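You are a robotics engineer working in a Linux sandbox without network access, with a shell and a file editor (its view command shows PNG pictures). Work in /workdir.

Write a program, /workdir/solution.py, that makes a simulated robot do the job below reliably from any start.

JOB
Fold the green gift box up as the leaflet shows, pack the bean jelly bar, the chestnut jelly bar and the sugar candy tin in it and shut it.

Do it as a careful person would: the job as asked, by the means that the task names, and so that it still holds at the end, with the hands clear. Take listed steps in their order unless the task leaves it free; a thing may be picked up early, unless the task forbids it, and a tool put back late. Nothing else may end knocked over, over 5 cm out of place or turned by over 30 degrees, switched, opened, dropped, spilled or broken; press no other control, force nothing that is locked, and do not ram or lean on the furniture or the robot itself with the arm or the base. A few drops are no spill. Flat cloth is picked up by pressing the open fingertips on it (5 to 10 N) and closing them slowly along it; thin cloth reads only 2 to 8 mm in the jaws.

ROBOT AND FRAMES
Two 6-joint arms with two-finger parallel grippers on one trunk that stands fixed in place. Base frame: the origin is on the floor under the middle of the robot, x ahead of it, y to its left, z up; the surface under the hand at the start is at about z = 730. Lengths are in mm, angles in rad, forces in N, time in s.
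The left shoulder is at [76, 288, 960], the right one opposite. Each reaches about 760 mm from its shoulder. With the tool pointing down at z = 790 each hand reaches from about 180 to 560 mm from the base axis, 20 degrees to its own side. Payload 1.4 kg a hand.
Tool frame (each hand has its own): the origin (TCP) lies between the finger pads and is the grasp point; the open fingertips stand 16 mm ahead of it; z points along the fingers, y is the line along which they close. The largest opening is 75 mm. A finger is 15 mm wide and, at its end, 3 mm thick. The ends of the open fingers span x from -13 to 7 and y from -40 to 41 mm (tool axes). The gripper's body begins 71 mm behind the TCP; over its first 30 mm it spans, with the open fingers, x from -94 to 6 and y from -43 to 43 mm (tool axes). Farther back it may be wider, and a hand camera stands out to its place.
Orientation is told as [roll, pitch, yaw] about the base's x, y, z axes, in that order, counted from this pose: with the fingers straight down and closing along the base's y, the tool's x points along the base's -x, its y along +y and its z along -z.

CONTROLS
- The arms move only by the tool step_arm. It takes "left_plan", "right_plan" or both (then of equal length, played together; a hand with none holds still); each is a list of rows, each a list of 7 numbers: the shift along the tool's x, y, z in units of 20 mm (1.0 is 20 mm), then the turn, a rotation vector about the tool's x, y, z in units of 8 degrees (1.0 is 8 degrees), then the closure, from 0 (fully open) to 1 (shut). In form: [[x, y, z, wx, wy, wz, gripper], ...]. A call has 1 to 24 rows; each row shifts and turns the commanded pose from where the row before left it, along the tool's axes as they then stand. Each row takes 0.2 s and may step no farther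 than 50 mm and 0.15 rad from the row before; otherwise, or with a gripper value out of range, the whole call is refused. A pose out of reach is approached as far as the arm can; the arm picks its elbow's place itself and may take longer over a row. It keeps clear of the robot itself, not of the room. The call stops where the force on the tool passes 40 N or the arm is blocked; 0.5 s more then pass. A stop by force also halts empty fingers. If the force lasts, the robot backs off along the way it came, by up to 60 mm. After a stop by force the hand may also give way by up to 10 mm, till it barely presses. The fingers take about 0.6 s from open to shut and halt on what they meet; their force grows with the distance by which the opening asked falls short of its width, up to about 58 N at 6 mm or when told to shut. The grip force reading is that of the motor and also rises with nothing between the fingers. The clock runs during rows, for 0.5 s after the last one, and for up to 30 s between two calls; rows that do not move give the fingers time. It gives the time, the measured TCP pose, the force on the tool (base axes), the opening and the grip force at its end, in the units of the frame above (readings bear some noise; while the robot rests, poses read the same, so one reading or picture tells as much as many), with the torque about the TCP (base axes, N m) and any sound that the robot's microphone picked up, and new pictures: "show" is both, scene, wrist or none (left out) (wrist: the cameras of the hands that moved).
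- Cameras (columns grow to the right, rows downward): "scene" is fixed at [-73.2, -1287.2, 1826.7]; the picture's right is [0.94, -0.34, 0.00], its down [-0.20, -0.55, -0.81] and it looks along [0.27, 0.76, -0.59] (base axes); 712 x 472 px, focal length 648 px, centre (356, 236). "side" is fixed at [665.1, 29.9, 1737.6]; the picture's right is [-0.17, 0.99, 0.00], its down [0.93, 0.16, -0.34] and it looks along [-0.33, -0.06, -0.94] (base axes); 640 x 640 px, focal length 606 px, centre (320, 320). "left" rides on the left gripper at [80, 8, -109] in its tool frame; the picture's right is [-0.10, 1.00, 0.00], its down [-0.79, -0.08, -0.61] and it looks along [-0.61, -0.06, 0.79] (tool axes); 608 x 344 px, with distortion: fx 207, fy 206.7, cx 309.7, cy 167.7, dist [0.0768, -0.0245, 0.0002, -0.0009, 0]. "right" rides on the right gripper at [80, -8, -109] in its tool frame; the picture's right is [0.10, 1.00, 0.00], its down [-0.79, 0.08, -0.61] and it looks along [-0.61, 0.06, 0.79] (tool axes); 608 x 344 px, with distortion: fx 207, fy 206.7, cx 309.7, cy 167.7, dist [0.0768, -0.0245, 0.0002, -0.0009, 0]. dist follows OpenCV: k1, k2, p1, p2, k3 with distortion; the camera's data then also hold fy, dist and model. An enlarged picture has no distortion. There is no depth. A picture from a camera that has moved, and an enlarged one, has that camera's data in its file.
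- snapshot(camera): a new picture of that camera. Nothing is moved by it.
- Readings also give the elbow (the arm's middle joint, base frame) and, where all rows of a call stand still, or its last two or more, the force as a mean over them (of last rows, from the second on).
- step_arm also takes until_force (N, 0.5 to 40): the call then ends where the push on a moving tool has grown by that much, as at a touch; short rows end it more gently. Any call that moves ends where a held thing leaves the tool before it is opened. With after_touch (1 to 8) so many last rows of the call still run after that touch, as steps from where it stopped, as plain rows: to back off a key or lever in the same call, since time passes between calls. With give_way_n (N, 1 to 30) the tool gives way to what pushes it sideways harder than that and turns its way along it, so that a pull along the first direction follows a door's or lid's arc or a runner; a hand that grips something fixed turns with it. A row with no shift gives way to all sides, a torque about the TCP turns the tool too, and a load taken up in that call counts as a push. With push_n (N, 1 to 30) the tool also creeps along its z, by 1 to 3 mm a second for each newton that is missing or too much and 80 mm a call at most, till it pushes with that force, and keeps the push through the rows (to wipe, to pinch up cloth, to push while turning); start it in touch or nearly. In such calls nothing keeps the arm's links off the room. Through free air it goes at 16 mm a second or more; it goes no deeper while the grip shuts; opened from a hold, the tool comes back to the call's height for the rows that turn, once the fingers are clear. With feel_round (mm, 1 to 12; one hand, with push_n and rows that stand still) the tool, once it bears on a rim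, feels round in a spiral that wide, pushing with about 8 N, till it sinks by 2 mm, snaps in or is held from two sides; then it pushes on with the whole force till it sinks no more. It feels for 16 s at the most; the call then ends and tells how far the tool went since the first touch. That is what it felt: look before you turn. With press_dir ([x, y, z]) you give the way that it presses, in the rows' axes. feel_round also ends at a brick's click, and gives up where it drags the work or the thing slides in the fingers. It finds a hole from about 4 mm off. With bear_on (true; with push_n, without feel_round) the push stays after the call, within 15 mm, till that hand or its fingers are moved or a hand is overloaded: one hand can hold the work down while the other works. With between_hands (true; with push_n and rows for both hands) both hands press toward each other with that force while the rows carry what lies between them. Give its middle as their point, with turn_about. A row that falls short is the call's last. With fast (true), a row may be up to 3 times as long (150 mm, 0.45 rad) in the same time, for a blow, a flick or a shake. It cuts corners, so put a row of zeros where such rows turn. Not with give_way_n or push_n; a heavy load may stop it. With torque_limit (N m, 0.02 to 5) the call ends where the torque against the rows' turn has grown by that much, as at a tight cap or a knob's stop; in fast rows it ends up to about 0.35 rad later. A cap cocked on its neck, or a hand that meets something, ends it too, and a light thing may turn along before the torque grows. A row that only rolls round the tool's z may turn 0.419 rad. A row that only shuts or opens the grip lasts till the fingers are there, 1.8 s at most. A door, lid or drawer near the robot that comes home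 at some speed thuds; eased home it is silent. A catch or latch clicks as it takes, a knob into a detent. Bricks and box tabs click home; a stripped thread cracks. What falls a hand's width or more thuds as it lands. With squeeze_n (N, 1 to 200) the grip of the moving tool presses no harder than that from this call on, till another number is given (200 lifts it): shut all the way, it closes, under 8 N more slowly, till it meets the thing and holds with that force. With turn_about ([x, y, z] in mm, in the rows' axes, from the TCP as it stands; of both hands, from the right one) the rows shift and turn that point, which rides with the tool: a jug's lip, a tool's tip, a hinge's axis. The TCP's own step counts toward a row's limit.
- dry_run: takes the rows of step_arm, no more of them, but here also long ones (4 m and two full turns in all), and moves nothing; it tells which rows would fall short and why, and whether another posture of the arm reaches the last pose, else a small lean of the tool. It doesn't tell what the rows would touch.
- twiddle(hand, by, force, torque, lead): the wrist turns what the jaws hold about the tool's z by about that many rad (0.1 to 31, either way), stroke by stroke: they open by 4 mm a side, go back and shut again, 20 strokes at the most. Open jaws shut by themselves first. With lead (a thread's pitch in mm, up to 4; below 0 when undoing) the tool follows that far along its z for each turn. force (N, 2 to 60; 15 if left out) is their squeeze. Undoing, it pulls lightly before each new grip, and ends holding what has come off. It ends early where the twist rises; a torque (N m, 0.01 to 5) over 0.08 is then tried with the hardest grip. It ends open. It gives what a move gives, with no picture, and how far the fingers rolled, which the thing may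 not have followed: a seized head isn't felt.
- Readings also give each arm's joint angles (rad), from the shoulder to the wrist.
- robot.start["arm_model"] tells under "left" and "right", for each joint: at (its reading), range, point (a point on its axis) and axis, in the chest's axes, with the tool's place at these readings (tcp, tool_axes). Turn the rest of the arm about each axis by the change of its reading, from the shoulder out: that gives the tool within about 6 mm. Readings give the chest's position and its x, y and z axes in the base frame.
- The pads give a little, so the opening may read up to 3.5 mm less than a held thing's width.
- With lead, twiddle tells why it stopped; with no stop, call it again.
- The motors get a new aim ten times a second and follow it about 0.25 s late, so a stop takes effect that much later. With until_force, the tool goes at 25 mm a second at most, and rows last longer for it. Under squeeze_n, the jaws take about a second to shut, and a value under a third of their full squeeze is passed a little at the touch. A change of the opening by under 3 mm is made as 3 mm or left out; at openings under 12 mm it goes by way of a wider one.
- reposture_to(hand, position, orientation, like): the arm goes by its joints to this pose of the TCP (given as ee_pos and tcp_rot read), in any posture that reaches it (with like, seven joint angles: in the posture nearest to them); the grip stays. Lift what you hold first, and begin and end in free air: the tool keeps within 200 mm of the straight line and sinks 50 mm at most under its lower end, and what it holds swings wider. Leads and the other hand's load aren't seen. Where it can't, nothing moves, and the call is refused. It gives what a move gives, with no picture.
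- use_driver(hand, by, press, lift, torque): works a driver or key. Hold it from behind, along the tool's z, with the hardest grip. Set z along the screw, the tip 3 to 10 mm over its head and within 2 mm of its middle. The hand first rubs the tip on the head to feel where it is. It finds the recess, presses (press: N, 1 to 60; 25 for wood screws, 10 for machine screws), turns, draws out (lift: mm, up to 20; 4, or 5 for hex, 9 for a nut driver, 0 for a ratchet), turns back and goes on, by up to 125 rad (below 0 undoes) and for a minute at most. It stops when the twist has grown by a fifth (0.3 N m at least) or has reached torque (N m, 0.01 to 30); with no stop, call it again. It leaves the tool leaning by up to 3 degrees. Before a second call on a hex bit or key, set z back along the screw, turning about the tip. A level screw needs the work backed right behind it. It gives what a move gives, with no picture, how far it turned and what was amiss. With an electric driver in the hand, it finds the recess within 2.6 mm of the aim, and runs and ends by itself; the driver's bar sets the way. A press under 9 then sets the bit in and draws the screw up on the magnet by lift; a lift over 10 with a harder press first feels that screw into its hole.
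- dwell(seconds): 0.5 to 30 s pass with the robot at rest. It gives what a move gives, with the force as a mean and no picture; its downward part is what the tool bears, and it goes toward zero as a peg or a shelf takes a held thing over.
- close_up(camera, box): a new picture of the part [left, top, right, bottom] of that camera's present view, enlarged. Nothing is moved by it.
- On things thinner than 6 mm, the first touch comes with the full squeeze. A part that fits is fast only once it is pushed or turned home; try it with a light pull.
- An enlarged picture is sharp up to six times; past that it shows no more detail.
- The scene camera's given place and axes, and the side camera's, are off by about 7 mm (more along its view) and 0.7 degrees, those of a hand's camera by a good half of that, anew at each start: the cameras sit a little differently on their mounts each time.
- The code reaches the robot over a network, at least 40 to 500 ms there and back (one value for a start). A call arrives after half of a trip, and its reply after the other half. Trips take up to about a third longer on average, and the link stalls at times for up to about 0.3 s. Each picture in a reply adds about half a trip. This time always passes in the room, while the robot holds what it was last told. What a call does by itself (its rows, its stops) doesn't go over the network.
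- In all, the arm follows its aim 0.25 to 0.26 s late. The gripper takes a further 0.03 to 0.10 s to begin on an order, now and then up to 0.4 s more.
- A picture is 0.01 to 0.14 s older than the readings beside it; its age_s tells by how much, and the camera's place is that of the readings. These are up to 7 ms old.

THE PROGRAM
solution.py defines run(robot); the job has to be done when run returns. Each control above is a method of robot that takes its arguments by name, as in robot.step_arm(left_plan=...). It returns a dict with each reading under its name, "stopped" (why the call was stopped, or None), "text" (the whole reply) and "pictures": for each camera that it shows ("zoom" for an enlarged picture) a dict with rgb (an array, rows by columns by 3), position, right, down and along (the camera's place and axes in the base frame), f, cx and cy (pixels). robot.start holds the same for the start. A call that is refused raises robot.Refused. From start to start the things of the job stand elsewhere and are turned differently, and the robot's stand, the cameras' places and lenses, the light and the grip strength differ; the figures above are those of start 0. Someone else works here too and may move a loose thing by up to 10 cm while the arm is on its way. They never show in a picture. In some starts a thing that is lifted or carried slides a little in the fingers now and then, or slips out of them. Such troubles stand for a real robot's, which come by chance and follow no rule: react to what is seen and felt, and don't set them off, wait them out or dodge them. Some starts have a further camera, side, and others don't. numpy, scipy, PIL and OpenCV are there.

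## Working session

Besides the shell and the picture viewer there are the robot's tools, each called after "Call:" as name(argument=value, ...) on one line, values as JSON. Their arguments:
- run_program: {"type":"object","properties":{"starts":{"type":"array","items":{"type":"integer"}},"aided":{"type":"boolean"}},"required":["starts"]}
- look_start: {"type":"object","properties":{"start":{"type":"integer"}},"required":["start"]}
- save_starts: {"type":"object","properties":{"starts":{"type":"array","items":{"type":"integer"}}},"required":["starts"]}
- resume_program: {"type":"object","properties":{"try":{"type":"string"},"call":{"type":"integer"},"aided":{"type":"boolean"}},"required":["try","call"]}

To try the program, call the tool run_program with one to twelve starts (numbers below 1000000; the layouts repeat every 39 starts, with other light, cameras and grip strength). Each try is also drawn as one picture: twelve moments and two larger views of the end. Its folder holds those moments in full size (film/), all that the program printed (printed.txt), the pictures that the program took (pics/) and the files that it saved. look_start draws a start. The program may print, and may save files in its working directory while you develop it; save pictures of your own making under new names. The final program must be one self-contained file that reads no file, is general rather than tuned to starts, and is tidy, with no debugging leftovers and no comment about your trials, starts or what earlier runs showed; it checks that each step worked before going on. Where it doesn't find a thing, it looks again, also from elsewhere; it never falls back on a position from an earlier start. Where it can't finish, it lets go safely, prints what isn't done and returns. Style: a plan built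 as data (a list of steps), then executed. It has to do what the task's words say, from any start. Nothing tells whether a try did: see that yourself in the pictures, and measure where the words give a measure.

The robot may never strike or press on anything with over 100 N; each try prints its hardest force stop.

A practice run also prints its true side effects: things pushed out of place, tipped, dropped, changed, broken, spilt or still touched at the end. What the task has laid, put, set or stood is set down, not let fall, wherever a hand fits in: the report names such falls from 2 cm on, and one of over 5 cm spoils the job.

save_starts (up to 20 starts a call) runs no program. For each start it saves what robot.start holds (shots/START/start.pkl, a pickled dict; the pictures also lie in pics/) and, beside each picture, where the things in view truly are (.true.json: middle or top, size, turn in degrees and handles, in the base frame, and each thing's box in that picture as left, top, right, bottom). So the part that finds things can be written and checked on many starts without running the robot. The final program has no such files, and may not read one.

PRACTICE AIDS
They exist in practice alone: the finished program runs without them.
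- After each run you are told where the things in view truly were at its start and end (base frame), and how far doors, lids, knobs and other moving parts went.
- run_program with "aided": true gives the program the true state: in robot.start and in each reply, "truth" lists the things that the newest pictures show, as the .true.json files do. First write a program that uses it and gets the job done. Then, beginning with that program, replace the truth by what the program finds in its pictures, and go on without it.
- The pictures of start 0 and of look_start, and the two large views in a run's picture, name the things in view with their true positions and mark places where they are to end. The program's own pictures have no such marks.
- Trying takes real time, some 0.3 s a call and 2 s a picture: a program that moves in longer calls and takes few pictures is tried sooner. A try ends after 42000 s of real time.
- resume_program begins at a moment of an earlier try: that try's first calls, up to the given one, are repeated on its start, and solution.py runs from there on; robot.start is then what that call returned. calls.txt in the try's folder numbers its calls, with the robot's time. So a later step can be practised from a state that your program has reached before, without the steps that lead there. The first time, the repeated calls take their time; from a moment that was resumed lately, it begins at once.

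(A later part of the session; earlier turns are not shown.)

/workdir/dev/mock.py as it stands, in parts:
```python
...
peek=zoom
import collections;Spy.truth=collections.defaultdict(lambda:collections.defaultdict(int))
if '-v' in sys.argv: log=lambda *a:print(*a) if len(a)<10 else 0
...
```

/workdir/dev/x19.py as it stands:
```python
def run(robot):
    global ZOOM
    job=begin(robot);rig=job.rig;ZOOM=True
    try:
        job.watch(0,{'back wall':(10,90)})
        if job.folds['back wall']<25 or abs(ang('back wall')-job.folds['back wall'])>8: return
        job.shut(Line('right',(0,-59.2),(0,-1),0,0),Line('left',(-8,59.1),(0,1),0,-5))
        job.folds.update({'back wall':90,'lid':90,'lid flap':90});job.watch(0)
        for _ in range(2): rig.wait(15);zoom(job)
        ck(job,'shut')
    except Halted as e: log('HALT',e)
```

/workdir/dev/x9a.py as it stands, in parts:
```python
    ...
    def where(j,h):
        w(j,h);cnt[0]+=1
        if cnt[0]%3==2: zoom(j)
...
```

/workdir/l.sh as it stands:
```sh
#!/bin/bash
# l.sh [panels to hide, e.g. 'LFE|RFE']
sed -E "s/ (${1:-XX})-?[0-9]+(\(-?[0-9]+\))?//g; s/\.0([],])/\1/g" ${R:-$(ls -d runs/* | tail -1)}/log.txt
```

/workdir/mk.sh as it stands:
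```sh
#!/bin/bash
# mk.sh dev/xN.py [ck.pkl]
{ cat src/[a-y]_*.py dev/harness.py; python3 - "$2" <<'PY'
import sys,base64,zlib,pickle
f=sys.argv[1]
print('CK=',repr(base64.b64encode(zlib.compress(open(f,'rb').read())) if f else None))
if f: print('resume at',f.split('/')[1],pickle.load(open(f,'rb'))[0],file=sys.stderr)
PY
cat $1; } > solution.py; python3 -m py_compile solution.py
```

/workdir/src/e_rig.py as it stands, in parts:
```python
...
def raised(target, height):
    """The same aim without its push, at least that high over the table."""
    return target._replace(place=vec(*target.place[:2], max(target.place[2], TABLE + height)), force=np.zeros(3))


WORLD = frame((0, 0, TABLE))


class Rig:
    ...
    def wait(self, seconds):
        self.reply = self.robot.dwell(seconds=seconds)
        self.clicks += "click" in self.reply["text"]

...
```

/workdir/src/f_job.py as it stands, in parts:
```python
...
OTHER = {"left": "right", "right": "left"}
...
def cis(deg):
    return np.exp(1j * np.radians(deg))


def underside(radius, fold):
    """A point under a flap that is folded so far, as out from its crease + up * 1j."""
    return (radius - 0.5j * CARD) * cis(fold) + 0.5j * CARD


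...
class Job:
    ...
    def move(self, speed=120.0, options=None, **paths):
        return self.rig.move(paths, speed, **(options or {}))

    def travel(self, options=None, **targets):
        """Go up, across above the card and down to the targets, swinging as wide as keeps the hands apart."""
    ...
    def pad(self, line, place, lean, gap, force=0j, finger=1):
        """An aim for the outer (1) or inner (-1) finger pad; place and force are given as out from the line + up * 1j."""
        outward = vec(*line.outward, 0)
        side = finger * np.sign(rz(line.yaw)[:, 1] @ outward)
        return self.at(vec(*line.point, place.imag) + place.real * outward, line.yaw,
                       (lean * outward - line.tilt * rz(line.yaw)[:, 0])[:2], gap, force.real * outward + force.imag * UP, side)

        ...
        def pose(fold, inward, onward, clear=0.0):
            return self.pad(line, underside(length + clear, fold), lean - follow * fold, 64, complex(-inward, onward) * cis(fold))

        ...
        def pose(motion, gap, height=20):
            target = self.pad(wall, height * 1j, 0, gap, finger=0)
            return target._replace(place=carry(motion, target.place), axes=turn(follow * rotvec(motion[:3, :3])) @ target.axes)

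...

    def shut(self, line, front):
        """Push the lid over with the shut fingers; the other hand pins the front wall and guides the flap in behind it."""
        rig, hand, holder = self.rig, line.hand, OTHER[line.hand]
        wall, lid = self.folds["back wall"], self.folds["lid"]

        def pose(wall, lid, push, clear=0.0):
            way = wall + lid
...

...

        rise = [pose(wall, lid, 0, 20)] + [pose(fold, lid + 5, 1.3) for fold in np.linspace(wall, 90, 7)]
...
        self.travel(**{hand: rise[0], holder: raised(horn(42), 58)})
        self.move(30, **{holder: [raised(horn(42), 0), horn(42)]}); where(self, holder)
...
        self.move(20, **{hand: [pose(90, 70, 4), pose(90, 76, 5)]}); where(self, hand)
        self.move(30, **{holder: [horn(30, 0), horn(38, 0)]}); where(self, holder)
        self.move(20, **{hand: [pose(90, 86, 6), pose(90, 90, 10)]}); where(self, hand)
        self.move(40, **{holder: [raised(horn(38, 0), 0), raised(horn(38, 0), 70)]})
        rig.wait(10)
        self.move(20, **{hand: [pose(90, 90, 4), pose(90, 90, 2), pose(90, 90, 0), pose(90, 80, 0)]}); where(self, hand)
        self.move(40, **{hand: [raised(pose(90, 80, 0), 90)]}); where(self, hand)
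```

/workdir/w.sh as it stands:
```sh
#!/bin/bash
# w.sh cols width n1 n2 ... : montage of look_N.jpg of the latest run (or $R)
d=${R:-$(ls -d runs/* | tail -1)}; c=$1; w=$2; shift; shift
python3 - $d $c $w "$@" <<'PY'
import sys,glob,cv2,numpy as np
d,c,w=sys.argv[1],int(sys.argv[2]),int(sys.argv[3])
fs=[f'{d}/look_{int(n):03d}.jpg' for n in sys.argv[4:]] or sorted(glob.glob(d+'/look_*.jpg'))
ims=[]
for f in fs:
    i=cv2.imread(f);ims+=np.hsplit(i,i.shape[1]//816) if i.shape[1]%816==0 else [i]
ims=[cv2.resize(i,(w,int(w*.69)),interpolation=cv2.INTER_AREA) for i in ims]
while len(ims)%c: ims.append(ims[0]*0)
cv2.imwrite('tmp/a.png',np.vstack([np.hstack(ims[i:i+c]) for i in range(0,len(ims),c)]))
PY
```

Call:
resume_program(try="062_start17", call=339, aided=true)

```text
start 17: the program ran to its end; ended at 977 s after 30 calls; force stops 0; side effects: sweets box lid is still touched; picture: runs/064_start17/film.png
truly, at the start (base frame, mm): green gift box middle [393.0, 41.0, 731.0], turned -78.0 degrees; bean jelly bar middle [400.0, 340.0, 739.0], turned -83.0 degrees; green gift box inside top [394.0, 41.0, 733.0], turned -78.0 degrees; chestnut jelly bar middle [511.0, 240.0, 739.0], turned -125.0 degrees; sugar candy tin middle [324.0, -154.0, 739.0], turned -108.0 degrees; green gift box inner wall middle [268.0, 15.0, 731.0], turned to -0.0 degrees (shut 90.0, open 0.0); green gift box wall top middle [291.0, 20.0, 731.0], turned to -0.0 degrees (shut 90.0, open 0.0); green gift box front wall middle [315.0, 25.0, 731.0], turned to -0.0 degrees (shut 90.0, open 0.0); green gift box right front ear middle [333.0, -75.0, 731.0], turned to -0.0 degrees (shut 90.0, open 0.0); green gift box left side middle [372.0, 141.0, 731.0], turned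 to 0.0 degrees (shut 90.0, open 0.0); green gift box left back ear middle [450.0, 157.0, 731.0], turned to 0.0 degrees (shut 90.0, open 0.0); green gift box left front ear middle [293.0, 124.0, 731.0], turned to -0.0 degrees (shut 90.0, open 0.0); green gift box right side middle [413.0, -59.0, 731.0], turned to 0.0 degrees (shut 90.0, open 0.0); green gift box left lid wing middle [528.0, 162.0, 731.0], turned to 0.0 degrees (shut 90.0, open 0.0); green gift box back wall middle [471.0, 57.0, 731.0], turned to -0.0 degrees (shut 90.0, open 0.0); green gift box right back ear middle [491.0, -43.0, 731.0], turned to 0.0 degrees (shut 90.0, open 0.0)
truly, at the end (base frame, mm): green gift box middle [432.0, 140.0, 752.0], turned -178.0 degrees; bean jelly bar middle [400.0, 340.0, 739.0], turned -83.0 degrees; green gift box inside top [432.0, 139.0, 754.0], turned -178.0 degrees; chestnut jelly bar middle [511.0, 244.0, 739.0], turned -126.0 degrees; sugar candy tin middle [312.0, -158.0, 739.0], turned -107.0 degrees; green gift box lid middle [434.0, 67.0, 866.0], turned to 2.5 degrees (shut 90.0, open 0.0); green gift box lid flap middle [433.0, 71.0, 929.0], turned to 62.8 degrees (shut 90.0, open 0.0); green gift box left lid wing middle [508.0, 83.0, 871.0], turned to 96.9 degrees (shut 90.0, open 0.0); green gift box right lid wing middle [359.0, 79.0, 871.0], turned to 102.4 degrees (shut 90.0, open 0.0); green gift box wall top middle [430.0, 207.0, 771.0], turned to 84.5 degrees (shut 90.0, open 0.0); green gift box back wall middle [433.0, 80.0, 793.0], turned to 57.7 degrees (shut 90.0, open 0.0); green gift box inner wall middle [430.0, 196.0, 754.0], turned to 94.4 degrees (shut 90.0, open 0.0); green gift box left back ear middle [491.0, 96.0, 791.0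], turned to 89.6 degrees (shut 90.0, open 0.0); green gift box front wall middle [430.0, 203.0, 751.0], turned to 89.3 degrees (shut 90.0, open 0.0); green gift box right back ear middle [374.0, 92.0, 791.0], turned to 86.4 degrees (shut 90.0, open 0.0); green gift box right side middle [349.0, 145.0, 771.0], turned to 88.7 degrees (shut 90.0, open 0.0)
truly, parts that move: green gift box inner wall turns from 90 (shut) to 0 (open) degrees: -0 at the start, -0 to 94.4 on the way, 94.4 at the end; green gift box wall top turns from 90 (shut) to 0 (open) degrees: -0 at the start, -0 to 85 on the way, 84.5 at the end; green gift box front wall turns from 90 (shut) to 0 (open) degrees: -0 at the start, -0 to 90.6 on the way, 89.3 at the end; green gift box right front ear turns from 90 (shut) to 0 (open) degrees: -0 at the start, -0 to 90.9 on the way, 89.5 at the end; green gift box left side turns from 90 (shut) to 0 (open) degrees: 0 at the start, 0 to 88.9 on the way, 88.8 at the end; green gift box left back ear turns from 90 (shut) to 0 (open) degrees: 0 at the start, 0 to 109.4 on the way, 89.6 at the end; green gift box left front ear turns from 90 (shut) to 0 (open) degrees: -0 at the start, -0 to -0 on the way, -0 at the end; green gift box right side turns from 90 (shut) to 0 (open) degrees: 0 at the start, 0 to 88.7 on the way, 88.7 at the end
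```

```bash
cd /workdir && ./l.sh 'LFE|RFE|FW|IW|RS|LS|LW|RW|LBE|RBE' | cut -c1-230; ./w.sh 4 300
```

```text
  look 342 hit 240/41 box [419.9 102.3 730. ] [  0.   -0.  -99.5] ([434, 101, 731], 261, 0) WT89(85) BW35(38) LID6(1) FLAP60(63)
    344 left at [-48.4  -8.1  33.2] aim [-48.3  -8.   39.7] F [-0.1 -0.7  7.7] gap 16.5
  zoom 346 ([434, 101, 732], 261, 0) FLAP63 WT85
   !! 347 stopped in row 15 (left hand): the held thing left the tool; the commanded pose is now the measured one
    348 right at [ -4.5   1.  106.4] aim [-13.2   0.1  79.9] F [ 9.8 -2.4  9.9] gap 0.0
  zoom 349 ([441, 125, 769], 262, 40) WT85 BW91
    350 left at [-74.9  -8.9   6.7] aim [-49.4  -8.   39. ] F [-6.7  0.6 -0.3] gap 14.0
  zoom 351 ([443, 134, 757], 263, 26) WT85 BW92
    352 right at [14.3 -0.4 41.5] aim [-20.4   0.   62.4] F [ 9.7 -1.3  4.9] gap 0.0
  zoom 353 ([443, 142, 739], 261, 7) WT85 BW91
    354 left at [-90.9  -5.7  34.2] aim [-63.4  -8.   59.7] F [-4.8  1.7 -3.1] gap 20.5
  zoom 355 ([447, 153, 767], 260, 14) LID2 WT85 BW74
    356 right at [ 5.8 -9.3  1. ] aim [-23.5   0.   43.8] F [2.6 0.8 5.5] gap 0.0
  zoom 357 ([444, 146, 771], 260, 15) WT85 BW86
    359 right at [-14.2  -1.7  50.4] aim [-21.5   0.   58.2] F [ 1.9  0.7 -0.2] gap 0.0
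  zoom 360 ([448, 147, 800], 263, 40) WT85 BW57
    361 right at [-19.3   2.8  86.2] aim [-21.5   0.1  90. ] F [-1.   2.3 -0.3] gap 0.0
  zoom 362 ([449, 140, 818], 269, 59) WT85 BW53
  look 365 hit 18/67 box [427.9 145.3 730. ] [ -0.    0.  102.3] ([431, 140, 752], -89, 21) WT89(84) BW88(58) LID89(2) FLAP90(63)
  zoom 367 ([431, 140, 752], -89, 20) FLAP63 LID2 WT84 BW58
  zoom 369 ([432, 140, 752], -88, 20) FLAP63 LID2 WT84 BW58
== ck shut 369 t 976.8
```

View /workdir/tmp/a.png

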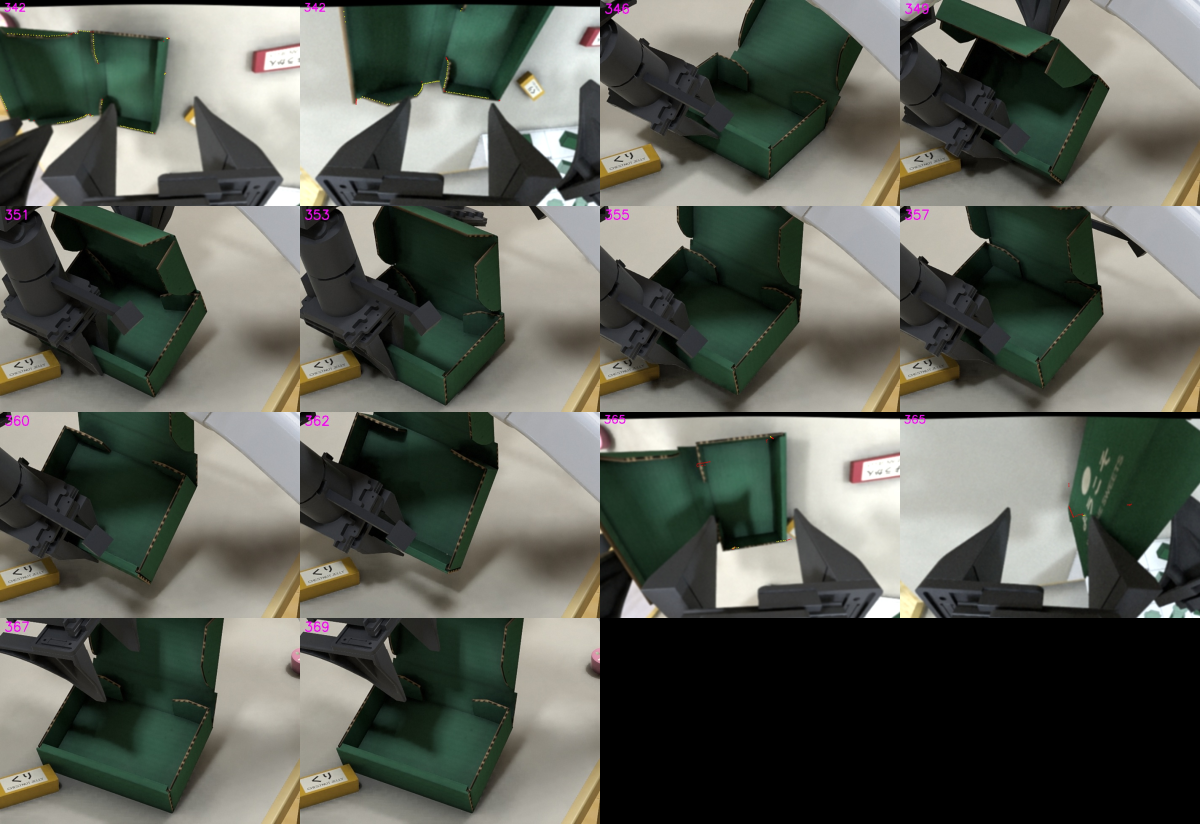

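```bash
cd /workdir && python3 - <<'E'
s=open('src/f_job.py').read()
i=s.index('        def pose(wall, lid, push, clear=0.0):')
s=s[:i]+'''        def pose(wall, lid, push, clear=0.0):
            way = wall + lid
            overlap, slant = np.interp(way, (50, 125), (16, 30)), cis(max(way, 68))
            tip = 40.8 * cis(wall) + underside(108.7, way) - overlap * slant + np.interp(way, (120, 180), (3, 0))
            return self.pad(line, tip + clear, 33, 0, push * slant * cis(np.interp(way, (125, 150), (110, 80))), 0)

        def horn(lean, gap=8.0, push=0.5):
            return self.pad(front, -3.6 + 45j, lean, gap, complex(-push, -15))

        rise = [pose(wall, lid, 0, 20)] + [pose(fold, lid + 5, 1.3) for fold in np.linspace(wall, 90, 7)]
        over = [pose(90, fold, 2.8) for fold in np.linspace(lid + 12, 64, 9)]
        self.travel(**{hand: rise[0], holder: raised(horn(42), 58)})
        self.move(30, **{holder: [raised(horn(42), 0), horn(42)]}); where(self, holder)
        self.move(55, **{hand: rise + over, holder: [horn(42, push=0.5 + np.linalg.norm(target.force[:2])) for target in rise + over]}); where(self, holder)
        self.move(30, **{holder: [horn(lean, push=push) for lean, push in np.linspace((38, 1), (23, 2), 8)]}); where(self, holder)
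        self.move(20, **{hand: [pose(90, 70, 4), pose(90, 76, 5)]}); where(self, hand)
        self.move(30, **{holder: [horn(30, 0), horn(38, 0)]}); where(self, holder)
        self.move(20, **{hand: [pose(90, 86, 6), pose(90, 90, 10)]}); where(self, hand)
        self.move(40, **{holder: [raised(horn(38, 0), 0), raised(horn(38, 0), 70)]})
        rig.wait(10)
        self.move(20, **{hand: [pose(90, 90, 4), pose(90, 90, 2), pose(90, 90, 0), pose(90, 80, 0)]}); where(self, hand)
        self.move(40, **{hand: [raised(pose(90, 80, 0), 90)]}); where(self, hand)
'''
open('src/f_job.py','w').write(s)
E
./mk.sh dev/x19.py runs/062_start17/ck_bw.pkl
```

```text
resume at 062_start17 339
```

Call:
resume_program(try="062_start17", call=339, aided=true)

```text
start 17: the program ran to its end; ended at 979 s after 31 calls; force stops 0; side effects: none; picture: runs/065_start17/film.png
truly, at the start (base frame, mm): green gift box middle [393.0, 41.0, 731.0], turned -78.0 degrees; bean jelly bar middle [400.0, 340.0, 739.0], turned -83.0 degrees; green gift box inside top [394.0, 41.0, 733.0], turned -78.0 degrees; chestnut jelly bar middle [511.0, 240.0, 739.0], turned -125.0 degrees; sugar candy tin middle [324.0, -154.0, 739.0], turned -108.0 degrees; green gift box inner wall middle [268.0, 15.0, 731.0], turned to -0.0 degrees (shut 90.0, open 0.0); green gift box wall top middle [291.0, 20.0, 731.0], turned to -0.0 degrees (shut 90.0, open 0.0); green gift box front wall middle [315.0, 25.0, 731.0], turned to -0.0 degrees (shut 90.0, open 0.0); green gift box right front ear middle [333.0, -75.0, 731.0], turned to -0.0 degrees (shut 90.0, open 0.0); green gift box left side middle [372.0, 141.0, 731.0], turned to 0.0 degrees (shut 90.0, open 0.0); green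 gift box left back ear middle [450.0, 157.0, 731.0], turned to 0.0 degrees (shut 90.0, open 0.0); green gift box left front ear middle [293.0, 124.0, 731.0], turned to -0.0 degrees (shut 90.0, open 0.0); green gift box right side middle [413.0, -59.0, 731.0], turned to 0.0 degrees (shut 90.0, open 0.0); green gift box left lid wing middle [528.0, 162.0, 731.0], turned to 0.0 degrees (shut 90.0, open 0.0); green gift box back wall middle [471.0, 57.0, 731.0], turned to -0.0 degrees (shut 90.0, open 0.0); green gift box right back ear middle [491.0, -43.0, 731.0], turned to 0.0 degrees (shut 90.0, open 0.0)
truly, at the end (base frame, mm): green gift box middle [440.0, 137.0, 731.0], turned 173.0 degrees; bean jelly bar middle [400.0, 340.0, 739.0], turned -83.0 degrees; green gift box inside top [440.0, 135.0, 733.0], turned 173.0 degrees; chestnut jelly bar middle [511.0, 240.0, 739.0], turned -125.0 degrees; sugar candy tin middle [312.0, -158.0, 739.0], turned -107.0 degrees; green gift box lid flap middle [433.0, 83.0, 884.0], turned to -14.2 degrees (shut 90.0, open 0.0); green gift box lid middle [432.0, 68.0, 816.0], turned to 53.8 degrees (shut 90.0, open 0.0); green gift box left lid wing middle [508.0, 74.0, 814.0], turned to 97.0 degrees (shut 90.0, open 0.0); green gift box wall top middle [447.0, 193.0, 773.0], turned to 85.1 degrees (shut 90.0, open 0.0); green gift box right lid wing middle [360.0, 92.0, 814.0], turned to 102.5 degrees (shut 90.0, open 0.0); green gift box inner wall middle [446.0, 189.0, 753.0], turned to 93.8 degrees (shut 90.0, open 0.0); green gift box front wall middle [447.0, 196.0, 752.0], turned to 89.3 degrees (shut 90.0, open 0.0); green gift box back wall middle [431.0, 66.0, 748.0], turned to 52.1 degrees (shut 90.0, open 0.0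); green gift box left back ear middle [491.0, 74.0, 752.0], turned to 87.8 degrees (shut 90.0, open 0.0); green gift box right side middle [359.0, 147.0, 752.0], turned to 89.0 degrees (shut 90.0, open 0.0); green gift box right back ear middle [375.0, 87.0, 752.0], turned to 86.4 degrees (shut 90.0, open 0.0)
truly, parts that move: green gift box inner wall turns from 90 (shut) to 0 (open) degrees: -0 at the start, -0 to 94 on the way, 93.8 at the end; green gift box wall top turns from 90 (shut) to 0 (open) degrees: -0 at the start, -0 to 85.1 on the way, 85.1 at the end; green gift box front wall turns from 90 (shut) to 0 (open) degrees: -0 at the start, -0 to 89.3 on the way, 89.3 at the end; green gift box right front ear turns from 90 (shut) to 0 (open) degrees: -0 at the start, -0 to 89.6 on the way, 89.5 at the end; green gift box left side turns from 90 (shut) to 0 (open) degrees: 0 at the start, 0 to 89 on the way, 89 at the end; green gift box left back ear turns from 90 (shut) to 0 (open) degrees: 0 at the start, 0 to 91.7 on the way, 87.8 at the end; green gift box left front ear turns from 90 (shut) to 0 (open) degrees: -0 at the start, -0 to -0 on the way, -0 at the end; green gift box right side turns from 90 (shut) to 0 (open) degrees: 0 at the start, 0 to 89 on the way, 89 at the end
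```

```bash
cd /workdir && ./l.sh 'LFE|RFE|FW|IW|RS|LS|LW|RW|LBE|RBE' | cut -c1-230; ./w.sh 4 300
```

```text
  look 342 hit 238/47 box [419.9 102.4 729.9] [  0.   -0.  -99.5] ([434, 101, 731], 261, 0) WT89(85) BW35(38) LID6(1) FLAP60(63)
    344 left at [-57.4  -8.5  38. ] aim [-55.5  -8.   45.1] F [-0.1  0.2 15.2] gap 7.3
  zoom 346 ([434, 101, 732], 261, 0) FLAP63 WT85
    348 left at [-59.3  -8.7  37.9] aim [-55.5  -8.   45.1] F [-2.6 -0.1 15. ] gap 6.9
  zoom 349 ([434, 102, 736], 261, 4) FLAP60 LID57 WT85 BW91
    350 left at [-56.   -9.   39.3] aim [-55.5  -8.   45.1] F [-2.5 -0.9 13.6] gap 7.0
  zoom 351 ([434, 103, 731], 260, 0) FLAP83 LID53 WT85 BW91
    352 right at [ 7.6 -2.1 73.8] aim [-16.1   0.   62.9] F [11.2 -0.3 14.5] gap 0.0
  zoom 353 ([434, 103, 731], 260, 0) FLAP88 LID56 WT85 BW91
    354 left at [-61.4  -7.8  37.7] aim [-55.5  -8.   45.1] F [-0.8 -3.8 14.1] gap 0.0
  zoom 355 ([436, 106, 731], 261, 0) FLAP70 LID64 WT85 BW91
    356 right at [ 0.7 -0.7 64.9] aim [-19.5   0.   43.9] F [14.  -3.8 21.2] gap 0.0
  zoom 357 ([436, 106, 731], 261, 0) FLAP69 LID65 WT85 BW91
    360 right at [-15.7   3.2  58.5] aim [-17.5   0.   57.5] F [0.  0.5 0.2] gap 0.0
  zoom 361 ([436, 103, 731], 262, 0) FLAP-29 LID84 WT85 BW86
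    362 right at [-15.7   2.2  90.9] aim [-17.5   0.   90.1] F [-5.6  6.  -1.1] gap 0.0
  zoom 363 ([436, 120, 731], 262, 0) FLAP-14 LID65 WT85 BW80
  look 366 hit 53/63 box [425.3 121.9 729.9] [ -0.   -0.  -99.3] ([440, 137, 731], 263, 0) WT89(85) BW90(52) LID91(54) FLAP90(-14)
  zoom 368 ([440, 137, 731], 263, 0) FLAP-14 LID54 WT85 BW52
  zoom 370 ([440, 137, 731], 263, 0) FLAP-14 LID54 WT85 BW52
== ck shut 370 t 978.6
```

View /workdir/tmp/a.png

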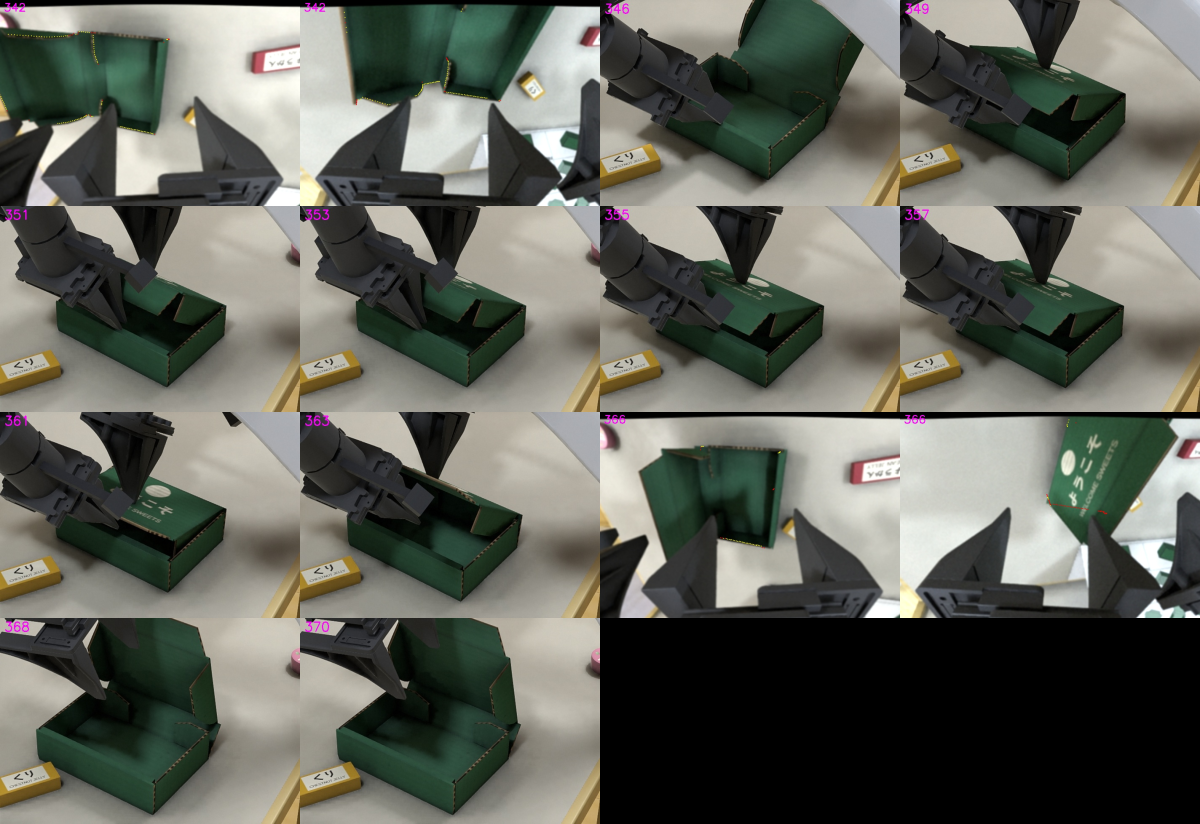

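```bash
cd /workdir && python3 - <<'E'
s=open('src/f_job.py').read()
i=s.index('    def shut(')
s=s[:i]+'''    def shut(self, line):
        """Lower the lid with one finger while the next backs the box; the other hand pins the box, then tucks the flap in."""
        hand, helper = line.hand, OTHER[line.hand]
        wall, lid, flap = (self.folds[name] for name in ("back wall", "lid", "lid flap"))

        def on_lid(wall, lid, push, clear=0.0):
            way = wall + lid
            overlap, slant = np.interp(way, (50, 80, 135), (16, 20, 48.7)), cis(max(way, 68))
            tip = 40.8 * cis(wall) + underside(108.7, way) - overlap * slant + np.interp(way, (120, 155), (3, 0))
            return self.pad(line, tip + clear, 34, 68, push * slant * cis(108), -1)

        def astride(lid, push, backing=0.0):
            target = self.pad(line, 2.3 + 30j, 34 - 0.9 * (lid - 66), 68, complex(-backing, -push))
            return through(target, self.pad(line, -57 + 30j, 0, 0).place)

        def on_flap(lid, fold, push, clear=0.0):
            way = 90 + lid + fold
            tip = 40.8j + 108.7 * cis(90 + lid) + underside(21, way) - (clear + 1.5) * cis(way + 90)
            return self.pad(line, tip, -52, 0, push * cis(way + 80), 0)

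        def pin(push=0.0):
            return self.pad(line, -114.5 + 45j, -42, 0, push + 0.7 - 15j, 0)

        swing = ([on_lid(wall, lid, 0, 20)] + [on_lid(fold, lid + 5, 1.3) for fold in np.linspace(wall, 90, 7)]
                 + [on_lid(90, fold, 3.2) for fold in np.linspace(lid + 12, 66, 9)])
        self.travel(**{hand: swing[0], helper: raised(pin(), 58)})
        self.move(30, **{helper: [raised(pin(), 0), pin()]})
        self.move(55, **{hand: swing, helper: [pin(np.linalg.norm(target.force[:2])) for target in swing]}); where(self, helper)
        aside = [raised(pin(), 47), self.pad(line, -138 + 52j, -52, 0, 0j, 0), on_flap(66, flap, 0, 12)]
        self.move(40, **{hand: [astride(66, 3.2)] * 3, helper: aside}); where(self, hand)
        tuck = [(66, fold, min(6.2, 2.5 + (fold - flap) / 6)) for fold in np.linspace(flap, 108, 6)] + [(72, 110, 6.2), (77, 108, 6.2)]
        for part in (tuck[:6], tuck[6:]):
            self.move(15, **{helper: [on_flap(*stage) for stage in part],
                             hand: [astride(lid, (210 - push * (21 + 108.7 * cis(fold - 10).real)) / 60, push) for lid, fold, push in part]}); where(self, helper)
        self.move(20, **{helper: [on_flap(76, 95, 0), on_flap(74, 80, 0, 25)], hand: [astride(79, 5)] * 2}); where(self, hand)
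        self.move(20, **{hand: [astride(85, 7), astride(90, 12)]}); where(self, hand)
        self.rig.wait(10)
        self.move(20, **{hand: [astride(90, 6), astride(90, 3), astride(90, 0), astride(78, 0)]}); where(self, hand)
        self.move(40, **{hand: [self.pad(line, 8 + 75j, 20, 68)]}); where(self, hand)
'''
open('src/f_job.py','w').write(s)
s=open('src/e_rig.py').read()
s=s.replace('''

WORLD = frame''','''

def through(target, place):
    """The same pose, with its force acting through another place."""
    return target._replace(place=place, point=target.point + (place - target.place) @ target.axes)


WORLD = frame''')
open('src/e_rig.py','w').write(s)
E
sed -i "s/,Line('left',(-8,59.1),(0,1),0,-5))/)/" dev/x19.py
./mk.sh dev/x19.py runs/062_start17/ck_bw.pkl; sed -i 's/collections.defaultdict(int))/collections.defaultdict(lambda:38))/' dev/mock.py; python3 dev/mock.py
```

```text
call 345 {'right FLAP': (1, array([-32., -44., -20.]))}
call 346 {'right FLAP': (1, array([-32., -68., -72.])), 'right LW': (1, array([-72., -48., -60.]))}
call 348 {'right LW': (1, array([-72., -48., -60.]))}
call 350 {'right LW': (1, array([-72., -48., -60.]))}
call 352 {'right LW': (1, array([-72., -68., -72.]))}
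call 354 {'right LW': (1, array([-72., -64., -60.]))}
call 356 {'right LW': (5, array([-72., -64., -60.]))}
call 359 {'right LW': (1, array([-72., -64., -60.]))}
call 361 {'right LW': (3, array([-72., -64., -60.]))}
mock ok t=973resume at 062_start17 339
```

Call:
resume_program(try="062_start17", call=339, aided=true)

```text
start 17: the program ran to its end; ended at 984 s after 31 calls; force stops 0; side effects: none; picture: runs/066_start17/film.png
truly, at the start (base frame, mm): green gift box middle [393.0, 41.0, 731.0], turned -78.0 degrees; bean jelly bar middle [400.0, 340.0, 739.0], turned -83.0 degrees; green gift box inside top [394.0, 41.0, 733.0], turned -78.0 degrees; chestnut jelly bar middle [511.0, 240.0, 739.0], turned -125.0 degrees; sugar candy tin middle [324.0, -154.0, 739.0], turned -108.0 degrees; green gift box inner wall middle [268.0, 15.0, 731.0], turned to -0.0 degrees (shut 90.0, open 0.0); green gift box wall top middle [291.0, 20.0, 731.0], turned to -0.0 degrees (shut 90.0, open 0.0); green gift box front wall middle [315.0, 25.0, 731.0], turned to -0.0 degrees (shut 90.0, open 0.0); green gift box right front ear middle [333.0, -75.0, 731.0], turned to -0.0 degrees (shut 90.0, open 0.0); green gift box left side middle [372.0, 141.0, 731.0], turned to 0.0 degrees (shut 90.0, open 0.0); green gift box left back ear middle [450.0, 157.0, 731.0], turned to 0.0 degrees (shut 90.0, open 0.0); green gift box left front ear middle [293.0, 124.0, 731.0], turned to -0.0 degrees (shut 90.0, open 0.0); green gift box right side middle [413.0, -59.0, 731.0], turned to 0.0 degrees (shut 90.0, open 0.0); green gift box left lid wing middle [528.0, 162.0, 731.0], turned to 0.0 degrees (shut 90.0, open 0.0); green gift box back wall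 middle [471.0, 57.0, 731.0], turned to -0.0 degrees (shut 90.0, open 0.0); green gift box right back ear middle [491.0, -43.0, 731.0], turned to 0.0 degrees (shut 90.0, open 0.0)
truly, at the end (base frame, mm): green gift box middle [464.0, 203.0, 731.0], turned 159.0 degrees; bean jelly bar middle [400.0, 340.0, 739.0], turned -83.0 degrees; green gift box inside top [464.0, 201.0, 733.0], turned 159.0 degrees; chestnut jelly bar middle [530.0, 283.0, 739.0], turned -111.0 degrees; sugar candy tin middle [312.0, -158.0, 739.0], turned -107.0 degrees; green gift box lid flap middle [435.0, 125.0, 878.0], turned to 66.3 degrees (shut 90.0, open 0.0); green gift box right lid wing middle [368.0, 157.0, 820.0], turned to 102.5 degrees (shut 90.0, open 0.0); green gift box lid middle [432.0, 117.0, 816.0], turned to 35.0 degrees (shut 90.0, open 0.0); green gift box left lid wing middle [507.0, 104.0, 820.0], turned to 97.0 degrees (shut 90.0, open 0.0); green gift box right back ear middle [389.0, 170.0, 752.0], turned to 86.3 degrees (shut 90.0, open 0.0); green gift box wall top middle [484.0, 255.0, 773.0], turned to 85.0 degrees (shut 90.0, open 0.0); green gift box right side middle [388.0, 232.0, 752.0], turned to 88.7 degrees (shut 90.0, open 0.0); green gift box back wall middle [438.0, 135.0, 747.0], turned to 49.1 degrees (shut 90.0, open 0.0); green gift box inner wall middle [483.0, 252.0, 753.0], turned to 94.0 degrees (shut 90.0, open 0.0); green gift box right front ear middle [432.0, 275.0, 753.0], turned to 89.5 degrees (shut 90.0, open 0.0); green gift box front wall middle [485.0, 259.0, 752.0], turned to 89.3 degrees (shut 90.0, open 0.0)
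truly, parts that move: green gift box inner wall turns from 90 (shut) to 0 (open) degrees: -0 at the start, -0 to 94 on the way, 94 at the end; green gift box wall top turns from 90 (shut) to 0 (open) degrees: -0 at the start, -0 to 85 on the way, 85 at the end; green gift box front wall turns from 90 (shut) to 0 (open) degrees: -0 at the start, -0 to 89.4 on the way, 89.3 at the end; green gift box right front ear turns from 90 (shut) to 0 (open) degrees: -0 at the start, -0 to 89.7 on the way, 89.5 at the end; green gift box left side turns from 90 (shut) to 0 (open) degrees: 0 at the start, 0 to 88.9 on the way, 88.9 at the end; green gift box left back ear turns from 90 (shut) to 0 (open) degrees: 0 at the start, 0 to 90.1 on the way, 89.5 at the end; green gift box left front ear turns from 90 (shut) to 0 (open) degrees: -0 at the start, -0 to -0 on the way, -0 at the end; green gift box right side turns from 90 (shut) to 0 (open) degrees: 0 at the start, 0 to 88.7 on the way, 88.7 at the end
```

```bash
cd /workdir && ./l.sh 'LFE|RFE|FW|IW|RS|LS|LW|RW|LBE|RBE|WT' | cut -c1-230; ./w.sh 4 300
```

```text
  look 342 hit 238/62 box [420.  102.4 730. ] [  0.   -0.  -99.5] ([434, 101, 731], 261, 0) BW35(38) LID6(1) FLAP60(63)
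    346 left at [-56.1  -0.7  37.6] aim [-55.3   0.   45.1] F [-0.3 -0.8 13.2] gap 0.0
  zoom 348 ([434, 101, 731], 261, 0) FLAP63 LID65 BW91
    349 right at [ 6.  -0.5 28.4] aim [ 2.2  0.  30. ] F [ 1.  -0.1  3.3] gap 67.5
  zoom 350 ([434, 101, 731], 261, 0) FLAP61 LID66 BW91
    351 left at [-28.9  -6.2  67. ] aim [-45.3   0.   66. ] F [ 1.3 -3.5  0.2] gap 0.0
  zoom 352 ([462, 199, 731], 248, 0) FLAP68 LID38 BW55
    353 left at [-30.9  -3.2  53.3] aim [-47.9   0.   45.6] F [-0.7  1.5 -0.3] gap 0.0
  zoom 354 ([463, 201, 731], 248, 0) FLAP68 LID44 BW58
    355 right at [24.1 -7.3  0.5] aim [ 2.2  0.  30. ] F [-0.5  0.  -0.4] gap 67.3
  zoom 356 ([463, 201, 731], 248, 0) FLAP68 LID36 BW51
    357 right at [32.  -7.4 -8.5] aim [ 2.2  0.  30. ] F [ 1.9 -2.5  6.9] gap 67.2
  zoom 358 ([463, 201, 731], 248, 0) FLAP68 LID36 BW51
    360 right at [ 3.9 -1.6 27.6] aim [ 2.2  0.  30. ] F [-3.3  2.8 -0.5] gap 67.3
  zoom 361 ([464, 203, 731], 249, 0) FLAP68 LID36 BW51
    362 right at [66.4  0.9 77.4] aim [67.2  0.  75. ] F [ 0.2  0.6 -0.2] gap 67.3
  zoom 363 ([464, 203, 731], 249, 0) FLAP68 LID36 BW51
  look 366 hit 49/97 box [446.2 189.  730. ] [-0.  -0.  68.7] ([464, 203, 731], 249, 0) BW90(49) LID90(35) FLAP90(66)
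  zoom 368 ([464, 203, 731], 249, 0) FLAP66 LID35 BW49
  zoom 370 ([464, 203, 731], 249, 0) FLAP66 LID35 BW49
== ck shut 370 t 983.6
```

View /workdir/tmp/a.png

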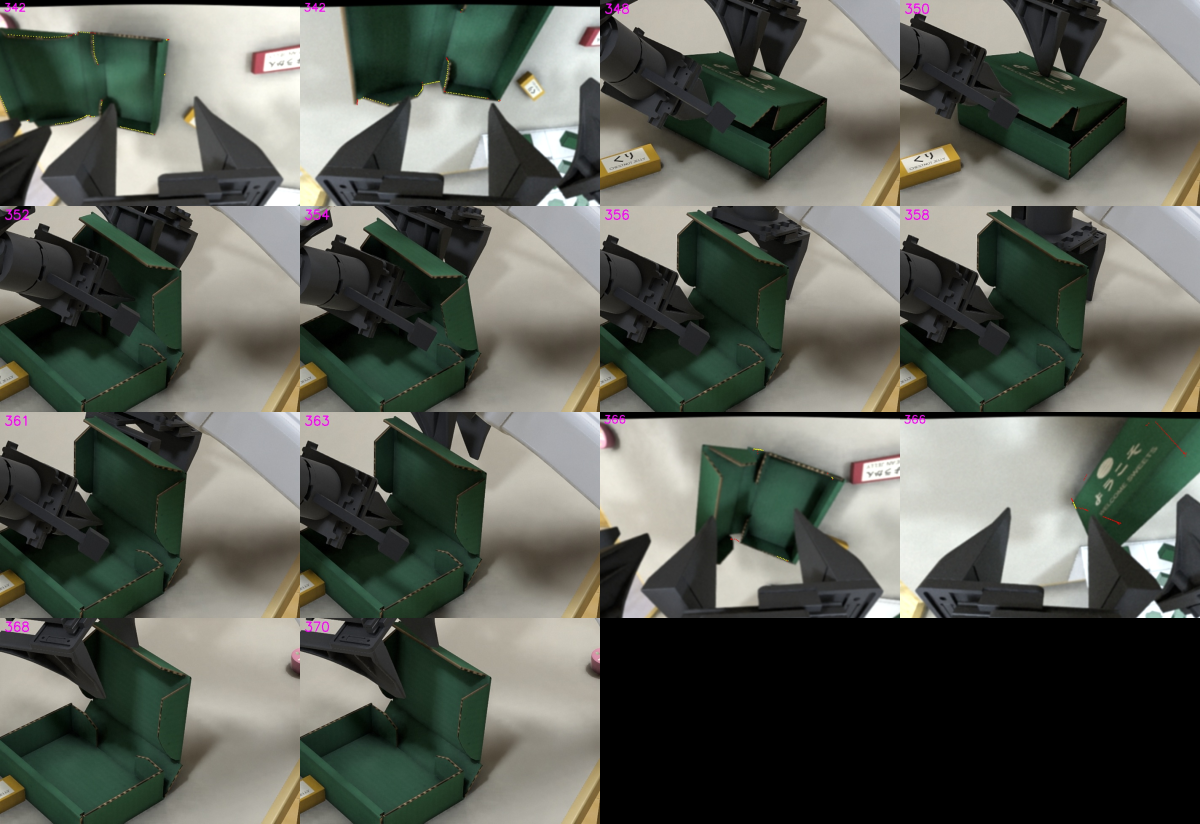

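```bash
cd /workdir && python3 - <<'E'
s=open('src/f_job.py').read()
i=s.index('        aside = [raised(pin()');j=s.index('        self.move(20, **{helper: [on_flap(76, 95, 0)')
s=s[:i]+'''        aside = [raised(pin(), 47), self.pad(line, -140 + 52j, -52, 0, 0j, 0), self.pad(line, -138 + 80j, -52, 0, 0j, 0), on_flap(66, flap, 0, 6)]
        self.move(40, **{hand: [astride(66, 3.2)] * 4, helper: aside})
        tuck = [(66, flap, 0.8), (66, flap + 8, 2), (67, 80, 3), (67, 92, 4), (67, 104, 5), (72, 108, 5.5), (75, 108, 5.5)]
        for stage in tuck:
            target = on_flap(*stage)
            self.move(15, **{helper: [target], hand: [astride(stage[0], 2.5, 0.85 * np.linalg.norm(target.force[:2]))]}); where(self, helper)
'''+s[j:]
s=s.replace("underside(21, way) - (clear + 1.5) * cis(way + 90)\n            return self.pad(line, tip, -52, 0, push * cis(way + 80), 0)","underside(19, way) - (clear + 1.5) * cis(way + 90)\n            return self.pad(line, tip, -52, 0, push * cis(way + 90), 0)")
open('src/f_job.py','w').write(s)
E
./mk.sh dev/x19.py runs/062_start17/ck_bw.pkl
```

```text
resume at 062_start17 339
```

Call:
resume_program(try="062_start17", call=339, aided=true)

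```text
start 17: the program ran to its end; ended at 991 s after 40 calls; force stops 0; side effects: none; picture: runs/067_start17/film.png
truly, at the start (base frame, mm): green gift box middle [393.0, 41.0, 731.0], turned -78.0 degrees; bean jelly bar middle [400.0, 340.0, 739.0], turned -83.0 degrees; green gift box inside top [394.0, 41.0, 733.0], turned -78.0 degrees; chestnut jelly bar middle [511.0, 240.0, 739.0], turned -125.0 degrees; sugar candy tin middle [324.0, -154.0, 739.0], turned -108.0 degrees; green gift box inner wall middle [268.0, 15.0, 731.0], turned to -0.0 degrees (shut 90.0, open 0.0); green gift box wall top middle [291.0, 20.0, 731.0], turned to -0.0 degrees (shut 90.0, open 0.0); green gift box front wall middle [315.0, 25.0, 731.0], turned to -0.0 degrees (shut 90.0, open 0.0); green gift box right front ear middle [333.0, -75.0, 731.0], turned to -0.0 degrees (shut 90.0, open 0.0); green gift box left side middle [372.0, 141.0, 731.0], turned to 0.0 degrees (shut 90.0, open 0.0); green gift box left back ear middle [450.0, 157.0, 731.0], turned to 0.0 degrees (shut 90.0, open 0.0); green gift box left front ear middle [293.0, 124.0, 731.0], turned to -0.0 degrees (shut 90.0, open 0.0); green gift box right side middle [413.0, -59.0, 731.0], turned to 0.0 degrees (shut 90.0, open 0.0); green gift box left lid wing middle [528.0, 162.0, 731.0], turned to 0.0 degrees (shut 90.0, open 0.0); green gift box back wall middle [471.0, 57.0, 731.0], turned to -0.0 degrees (shut 90.0, open 0.0); green gift box right back ear middle [491.0, -43.0, 731.0], turned to 0.0 degrees (shut 90.0, open 0.0)
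truly, at the end (base frame, mm): green gift box middle [442.0, 150.0, 731.0], turned 170.0 degrees; bean jelly bar middle [400.0, 340.0, 739.0], turned -83.0 degrees; green gift box inside top [442.0, 149.0, 733.0], turned 170.0 degrees; chestnut jelly bar middle [512.0, 240.0, 739.0], turned -125.0 degrees; sugar candy tin middle [312.0, -158.0, 739.0], turned -107.0 degrees; green gift box lid flap middle [432.0, 95.0, 878.0], turned to 57.4 degrees (shut 90.0, open 0.0); green gift box lid middle [429.0, 74.0, 817.0], turned to 45.8 degrees (shut 90.0, open 0.0); green gift box left lid wing middle [505.0, 76.0, 818.0], turned to 96.9 degrees (shut 90.0, open 0.0); green gift box wall top middle [452.0, 205.0, 773.0], turned to 85.0 degrees (shut 90.0, open 0.0); green gift box right lid wing middle [358.0, 101.0, 818.0], turned to 102.4 degrees (shut 90.0, open 0.0); green gift box inner wall middle [451.0, 202.0, 753.0], turned to 94.0 degrees (shut 90.0, open 0.0); green gift box front wall middle [452.0, 209.0, 752.0], turned to 89.3 degrees (shut 90.0, open 0.0); green gift box right side middle [361.0, 164.0, 752.0], turned to 88.7 degrees (shut 90.0, open 0.0); green gift box back wall middle [430.0, 79.0, 748.0], turned to 51.7 degrees (shut 90.0, open 0.0); green gift box left back ear middle [490.0, 85.0, 752.0], turned to 88.9 degrees (shut 90.0, open 0.0); green gift box right back ear middle [374.0, 104.0, 752.0], turned to 86.4 degrees (shut 90.0, open 0.0)
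truly, parts that move: green gift box inner wall turns from 90 (shut) to 0 (open) degrees: -0 at the start, -0 to 94 on the way, 94 at the end; green gift box wall top turns from 90 (shut) to 0 (open) degrees: -0 at the start, -0 to 85 on the way, 85 at the end; green gift box front wall turns from 90 (shut) to 0 (open) degrees: -0 at the start, -0 to 89.3 on the way, 89.3 at the end; green gift box right front ear turns from 90 (shut) to 0 (open) degrees: -0 at the start, -0 to 89.7 on the way, 89.5 at the end; green gift box left side turns from 90 (shut) to 0 (open) degrees: 0 at the start, 0 to 88.9 on the way, 88.9 at the end; green gift box left back ear turns from 90 (shut) to 0 (open) degrees: 0 at the start, 0 to 90.1 on the way, 88.9 at the end; green gift box left front ear turns from 90 (shut) to 0 (open) degrees: -0 at the start, -0 to -0 on the way, -0 at the end; green gift box right side turns from 90 (shut) to 0 (open) degrees: 0 at the start, 0 to 88.7 on the way, 88.7 at the end
```

```bash
cd /workdir && ./l.sh 'LFE|RFE|FW|IW|RS|LS|LW|RW|LBE|RBE|WT' | cut -c1-230; ./w.sh 4 300 $(ls $(ls -d runs/*|tail -1) | grep look_ | tail -15 | head -12 | tr -dc '0-9\n')
```

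```text
  look 342 hit 237/42 box [419.8 102.3 730. ] [  0.   -0.  -99.5] ([434, 101, 731], 261, 0) BW35(38) LID5(1) FLAP60(63)
    346 left at [-56.3  -0.9  37.4] aim [-55.3   0.   45. ] F [-0.5 -0.1 14.2] gap 0.0
  zoom 348 ([434, 101, 731], 261, 0) FLAP63 LID65 BW91
    350 left at [-57.5  -1.8  74.8] aim [-57.2   0.   77.7] F [ 0.  -0.6  0.4] gap 0.0
  zoom 351 ([434, 101, 731], 261, 0) FLAP57 LID70 BW91
    352 left at [-54.1  -2.3  70.7] aim [-55.8   0.   75.4] F [0.2 0.4 0.8] gap 0.0
  zoom 353 ([434, 102, 731], 261, 0) FLAP58 LID70 BW91
    354 left at [-51.4  -2.5  67.3] aim [-53.7   0.   70.5] F [-0.9 -2.   0.1] gap 0.0
  zoom 355 ([434, 101, 731], 261, 0) FLAP68 LID71 BW91
    356 left at [-48.8  -2.3  66.6] aim [-50.5   0.   68.1] F [-3.7 -0.2  1.3] gap 0.0
  zoom 357 ([434, 101, 731], 261, 0) FLAP76 LID71 BW90
    358 left at [-42.4  -1.7  68.4] aim [-46.8   0.   66.5] F [-3.9  0.8  1.6] gap 0.0
  zoom 359 ([434, 101, 731], 261, 0) FLAP85 LID77 BW85
    360 left at [-41.5   0.3  67.6] aim [-47.2   0.   56.9] F [-6.4  0.2  2.3] gap 0.0
  zoom 361 ([434, 101, 731], 261, 0) FLAP84 LID78 BW85
    362 left at [-42.7   0.2  63.4] aim [-47.8   0.   51.3] F [-5.1 -1.7  3.2] gap 0.0
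  zoom 363 ([434, 101, 731], 261, 0) FLAP84 LID78 BW85
    364 right at [ 7.7 -1.1 35.5] aim [ 2.2  0.  30. ] F [ 2.8 -1.9  8.7] gap 67.3
  zoom 365 ([434, 101, 731], 261, 0) FLAP84 LID77 BW85
    366 right at [11.3 -1.7 44.4] aim [ 2.2  0.  30. ] F [ 6.  -1.9 18. ] gap 67.3
  zoom 367 ([434, 101, 731], 261, 0) FLAP84 LID78 BW85
    369 right at [-2.8  2.7 34.5] aim [ 2.2  0.  30. ] F [-1.4  1.5 -0. ] gap 67.3
  zoom 370 ([437, 110, 731], 261, 0) FLAP57 LID78 BW86
    371 right at [66.7 -0.4 75.2] aim [67.2  0.  75. ] F [ 0.9 -0.7 -0.1] gap 67.3
  zoom 372 ([442, 150, 732], 260, 0) FLAP57 LID53 BW63
  look 375 hit 36/53 box [422.6 104.3 729.9] [ -0.    0.  -99.8] ([442, 150, 731], 260, 0) BW90(52) LID90(46) FLAP90(57)
  zoom 377 ([442, 150, 731], 260, 0) FLAP57 LID46 BW52
  zoom 379 ([442, 150, 731], 260, 0) FLAP57 LID46 BW52
== ck shut 379 t 990.7
```

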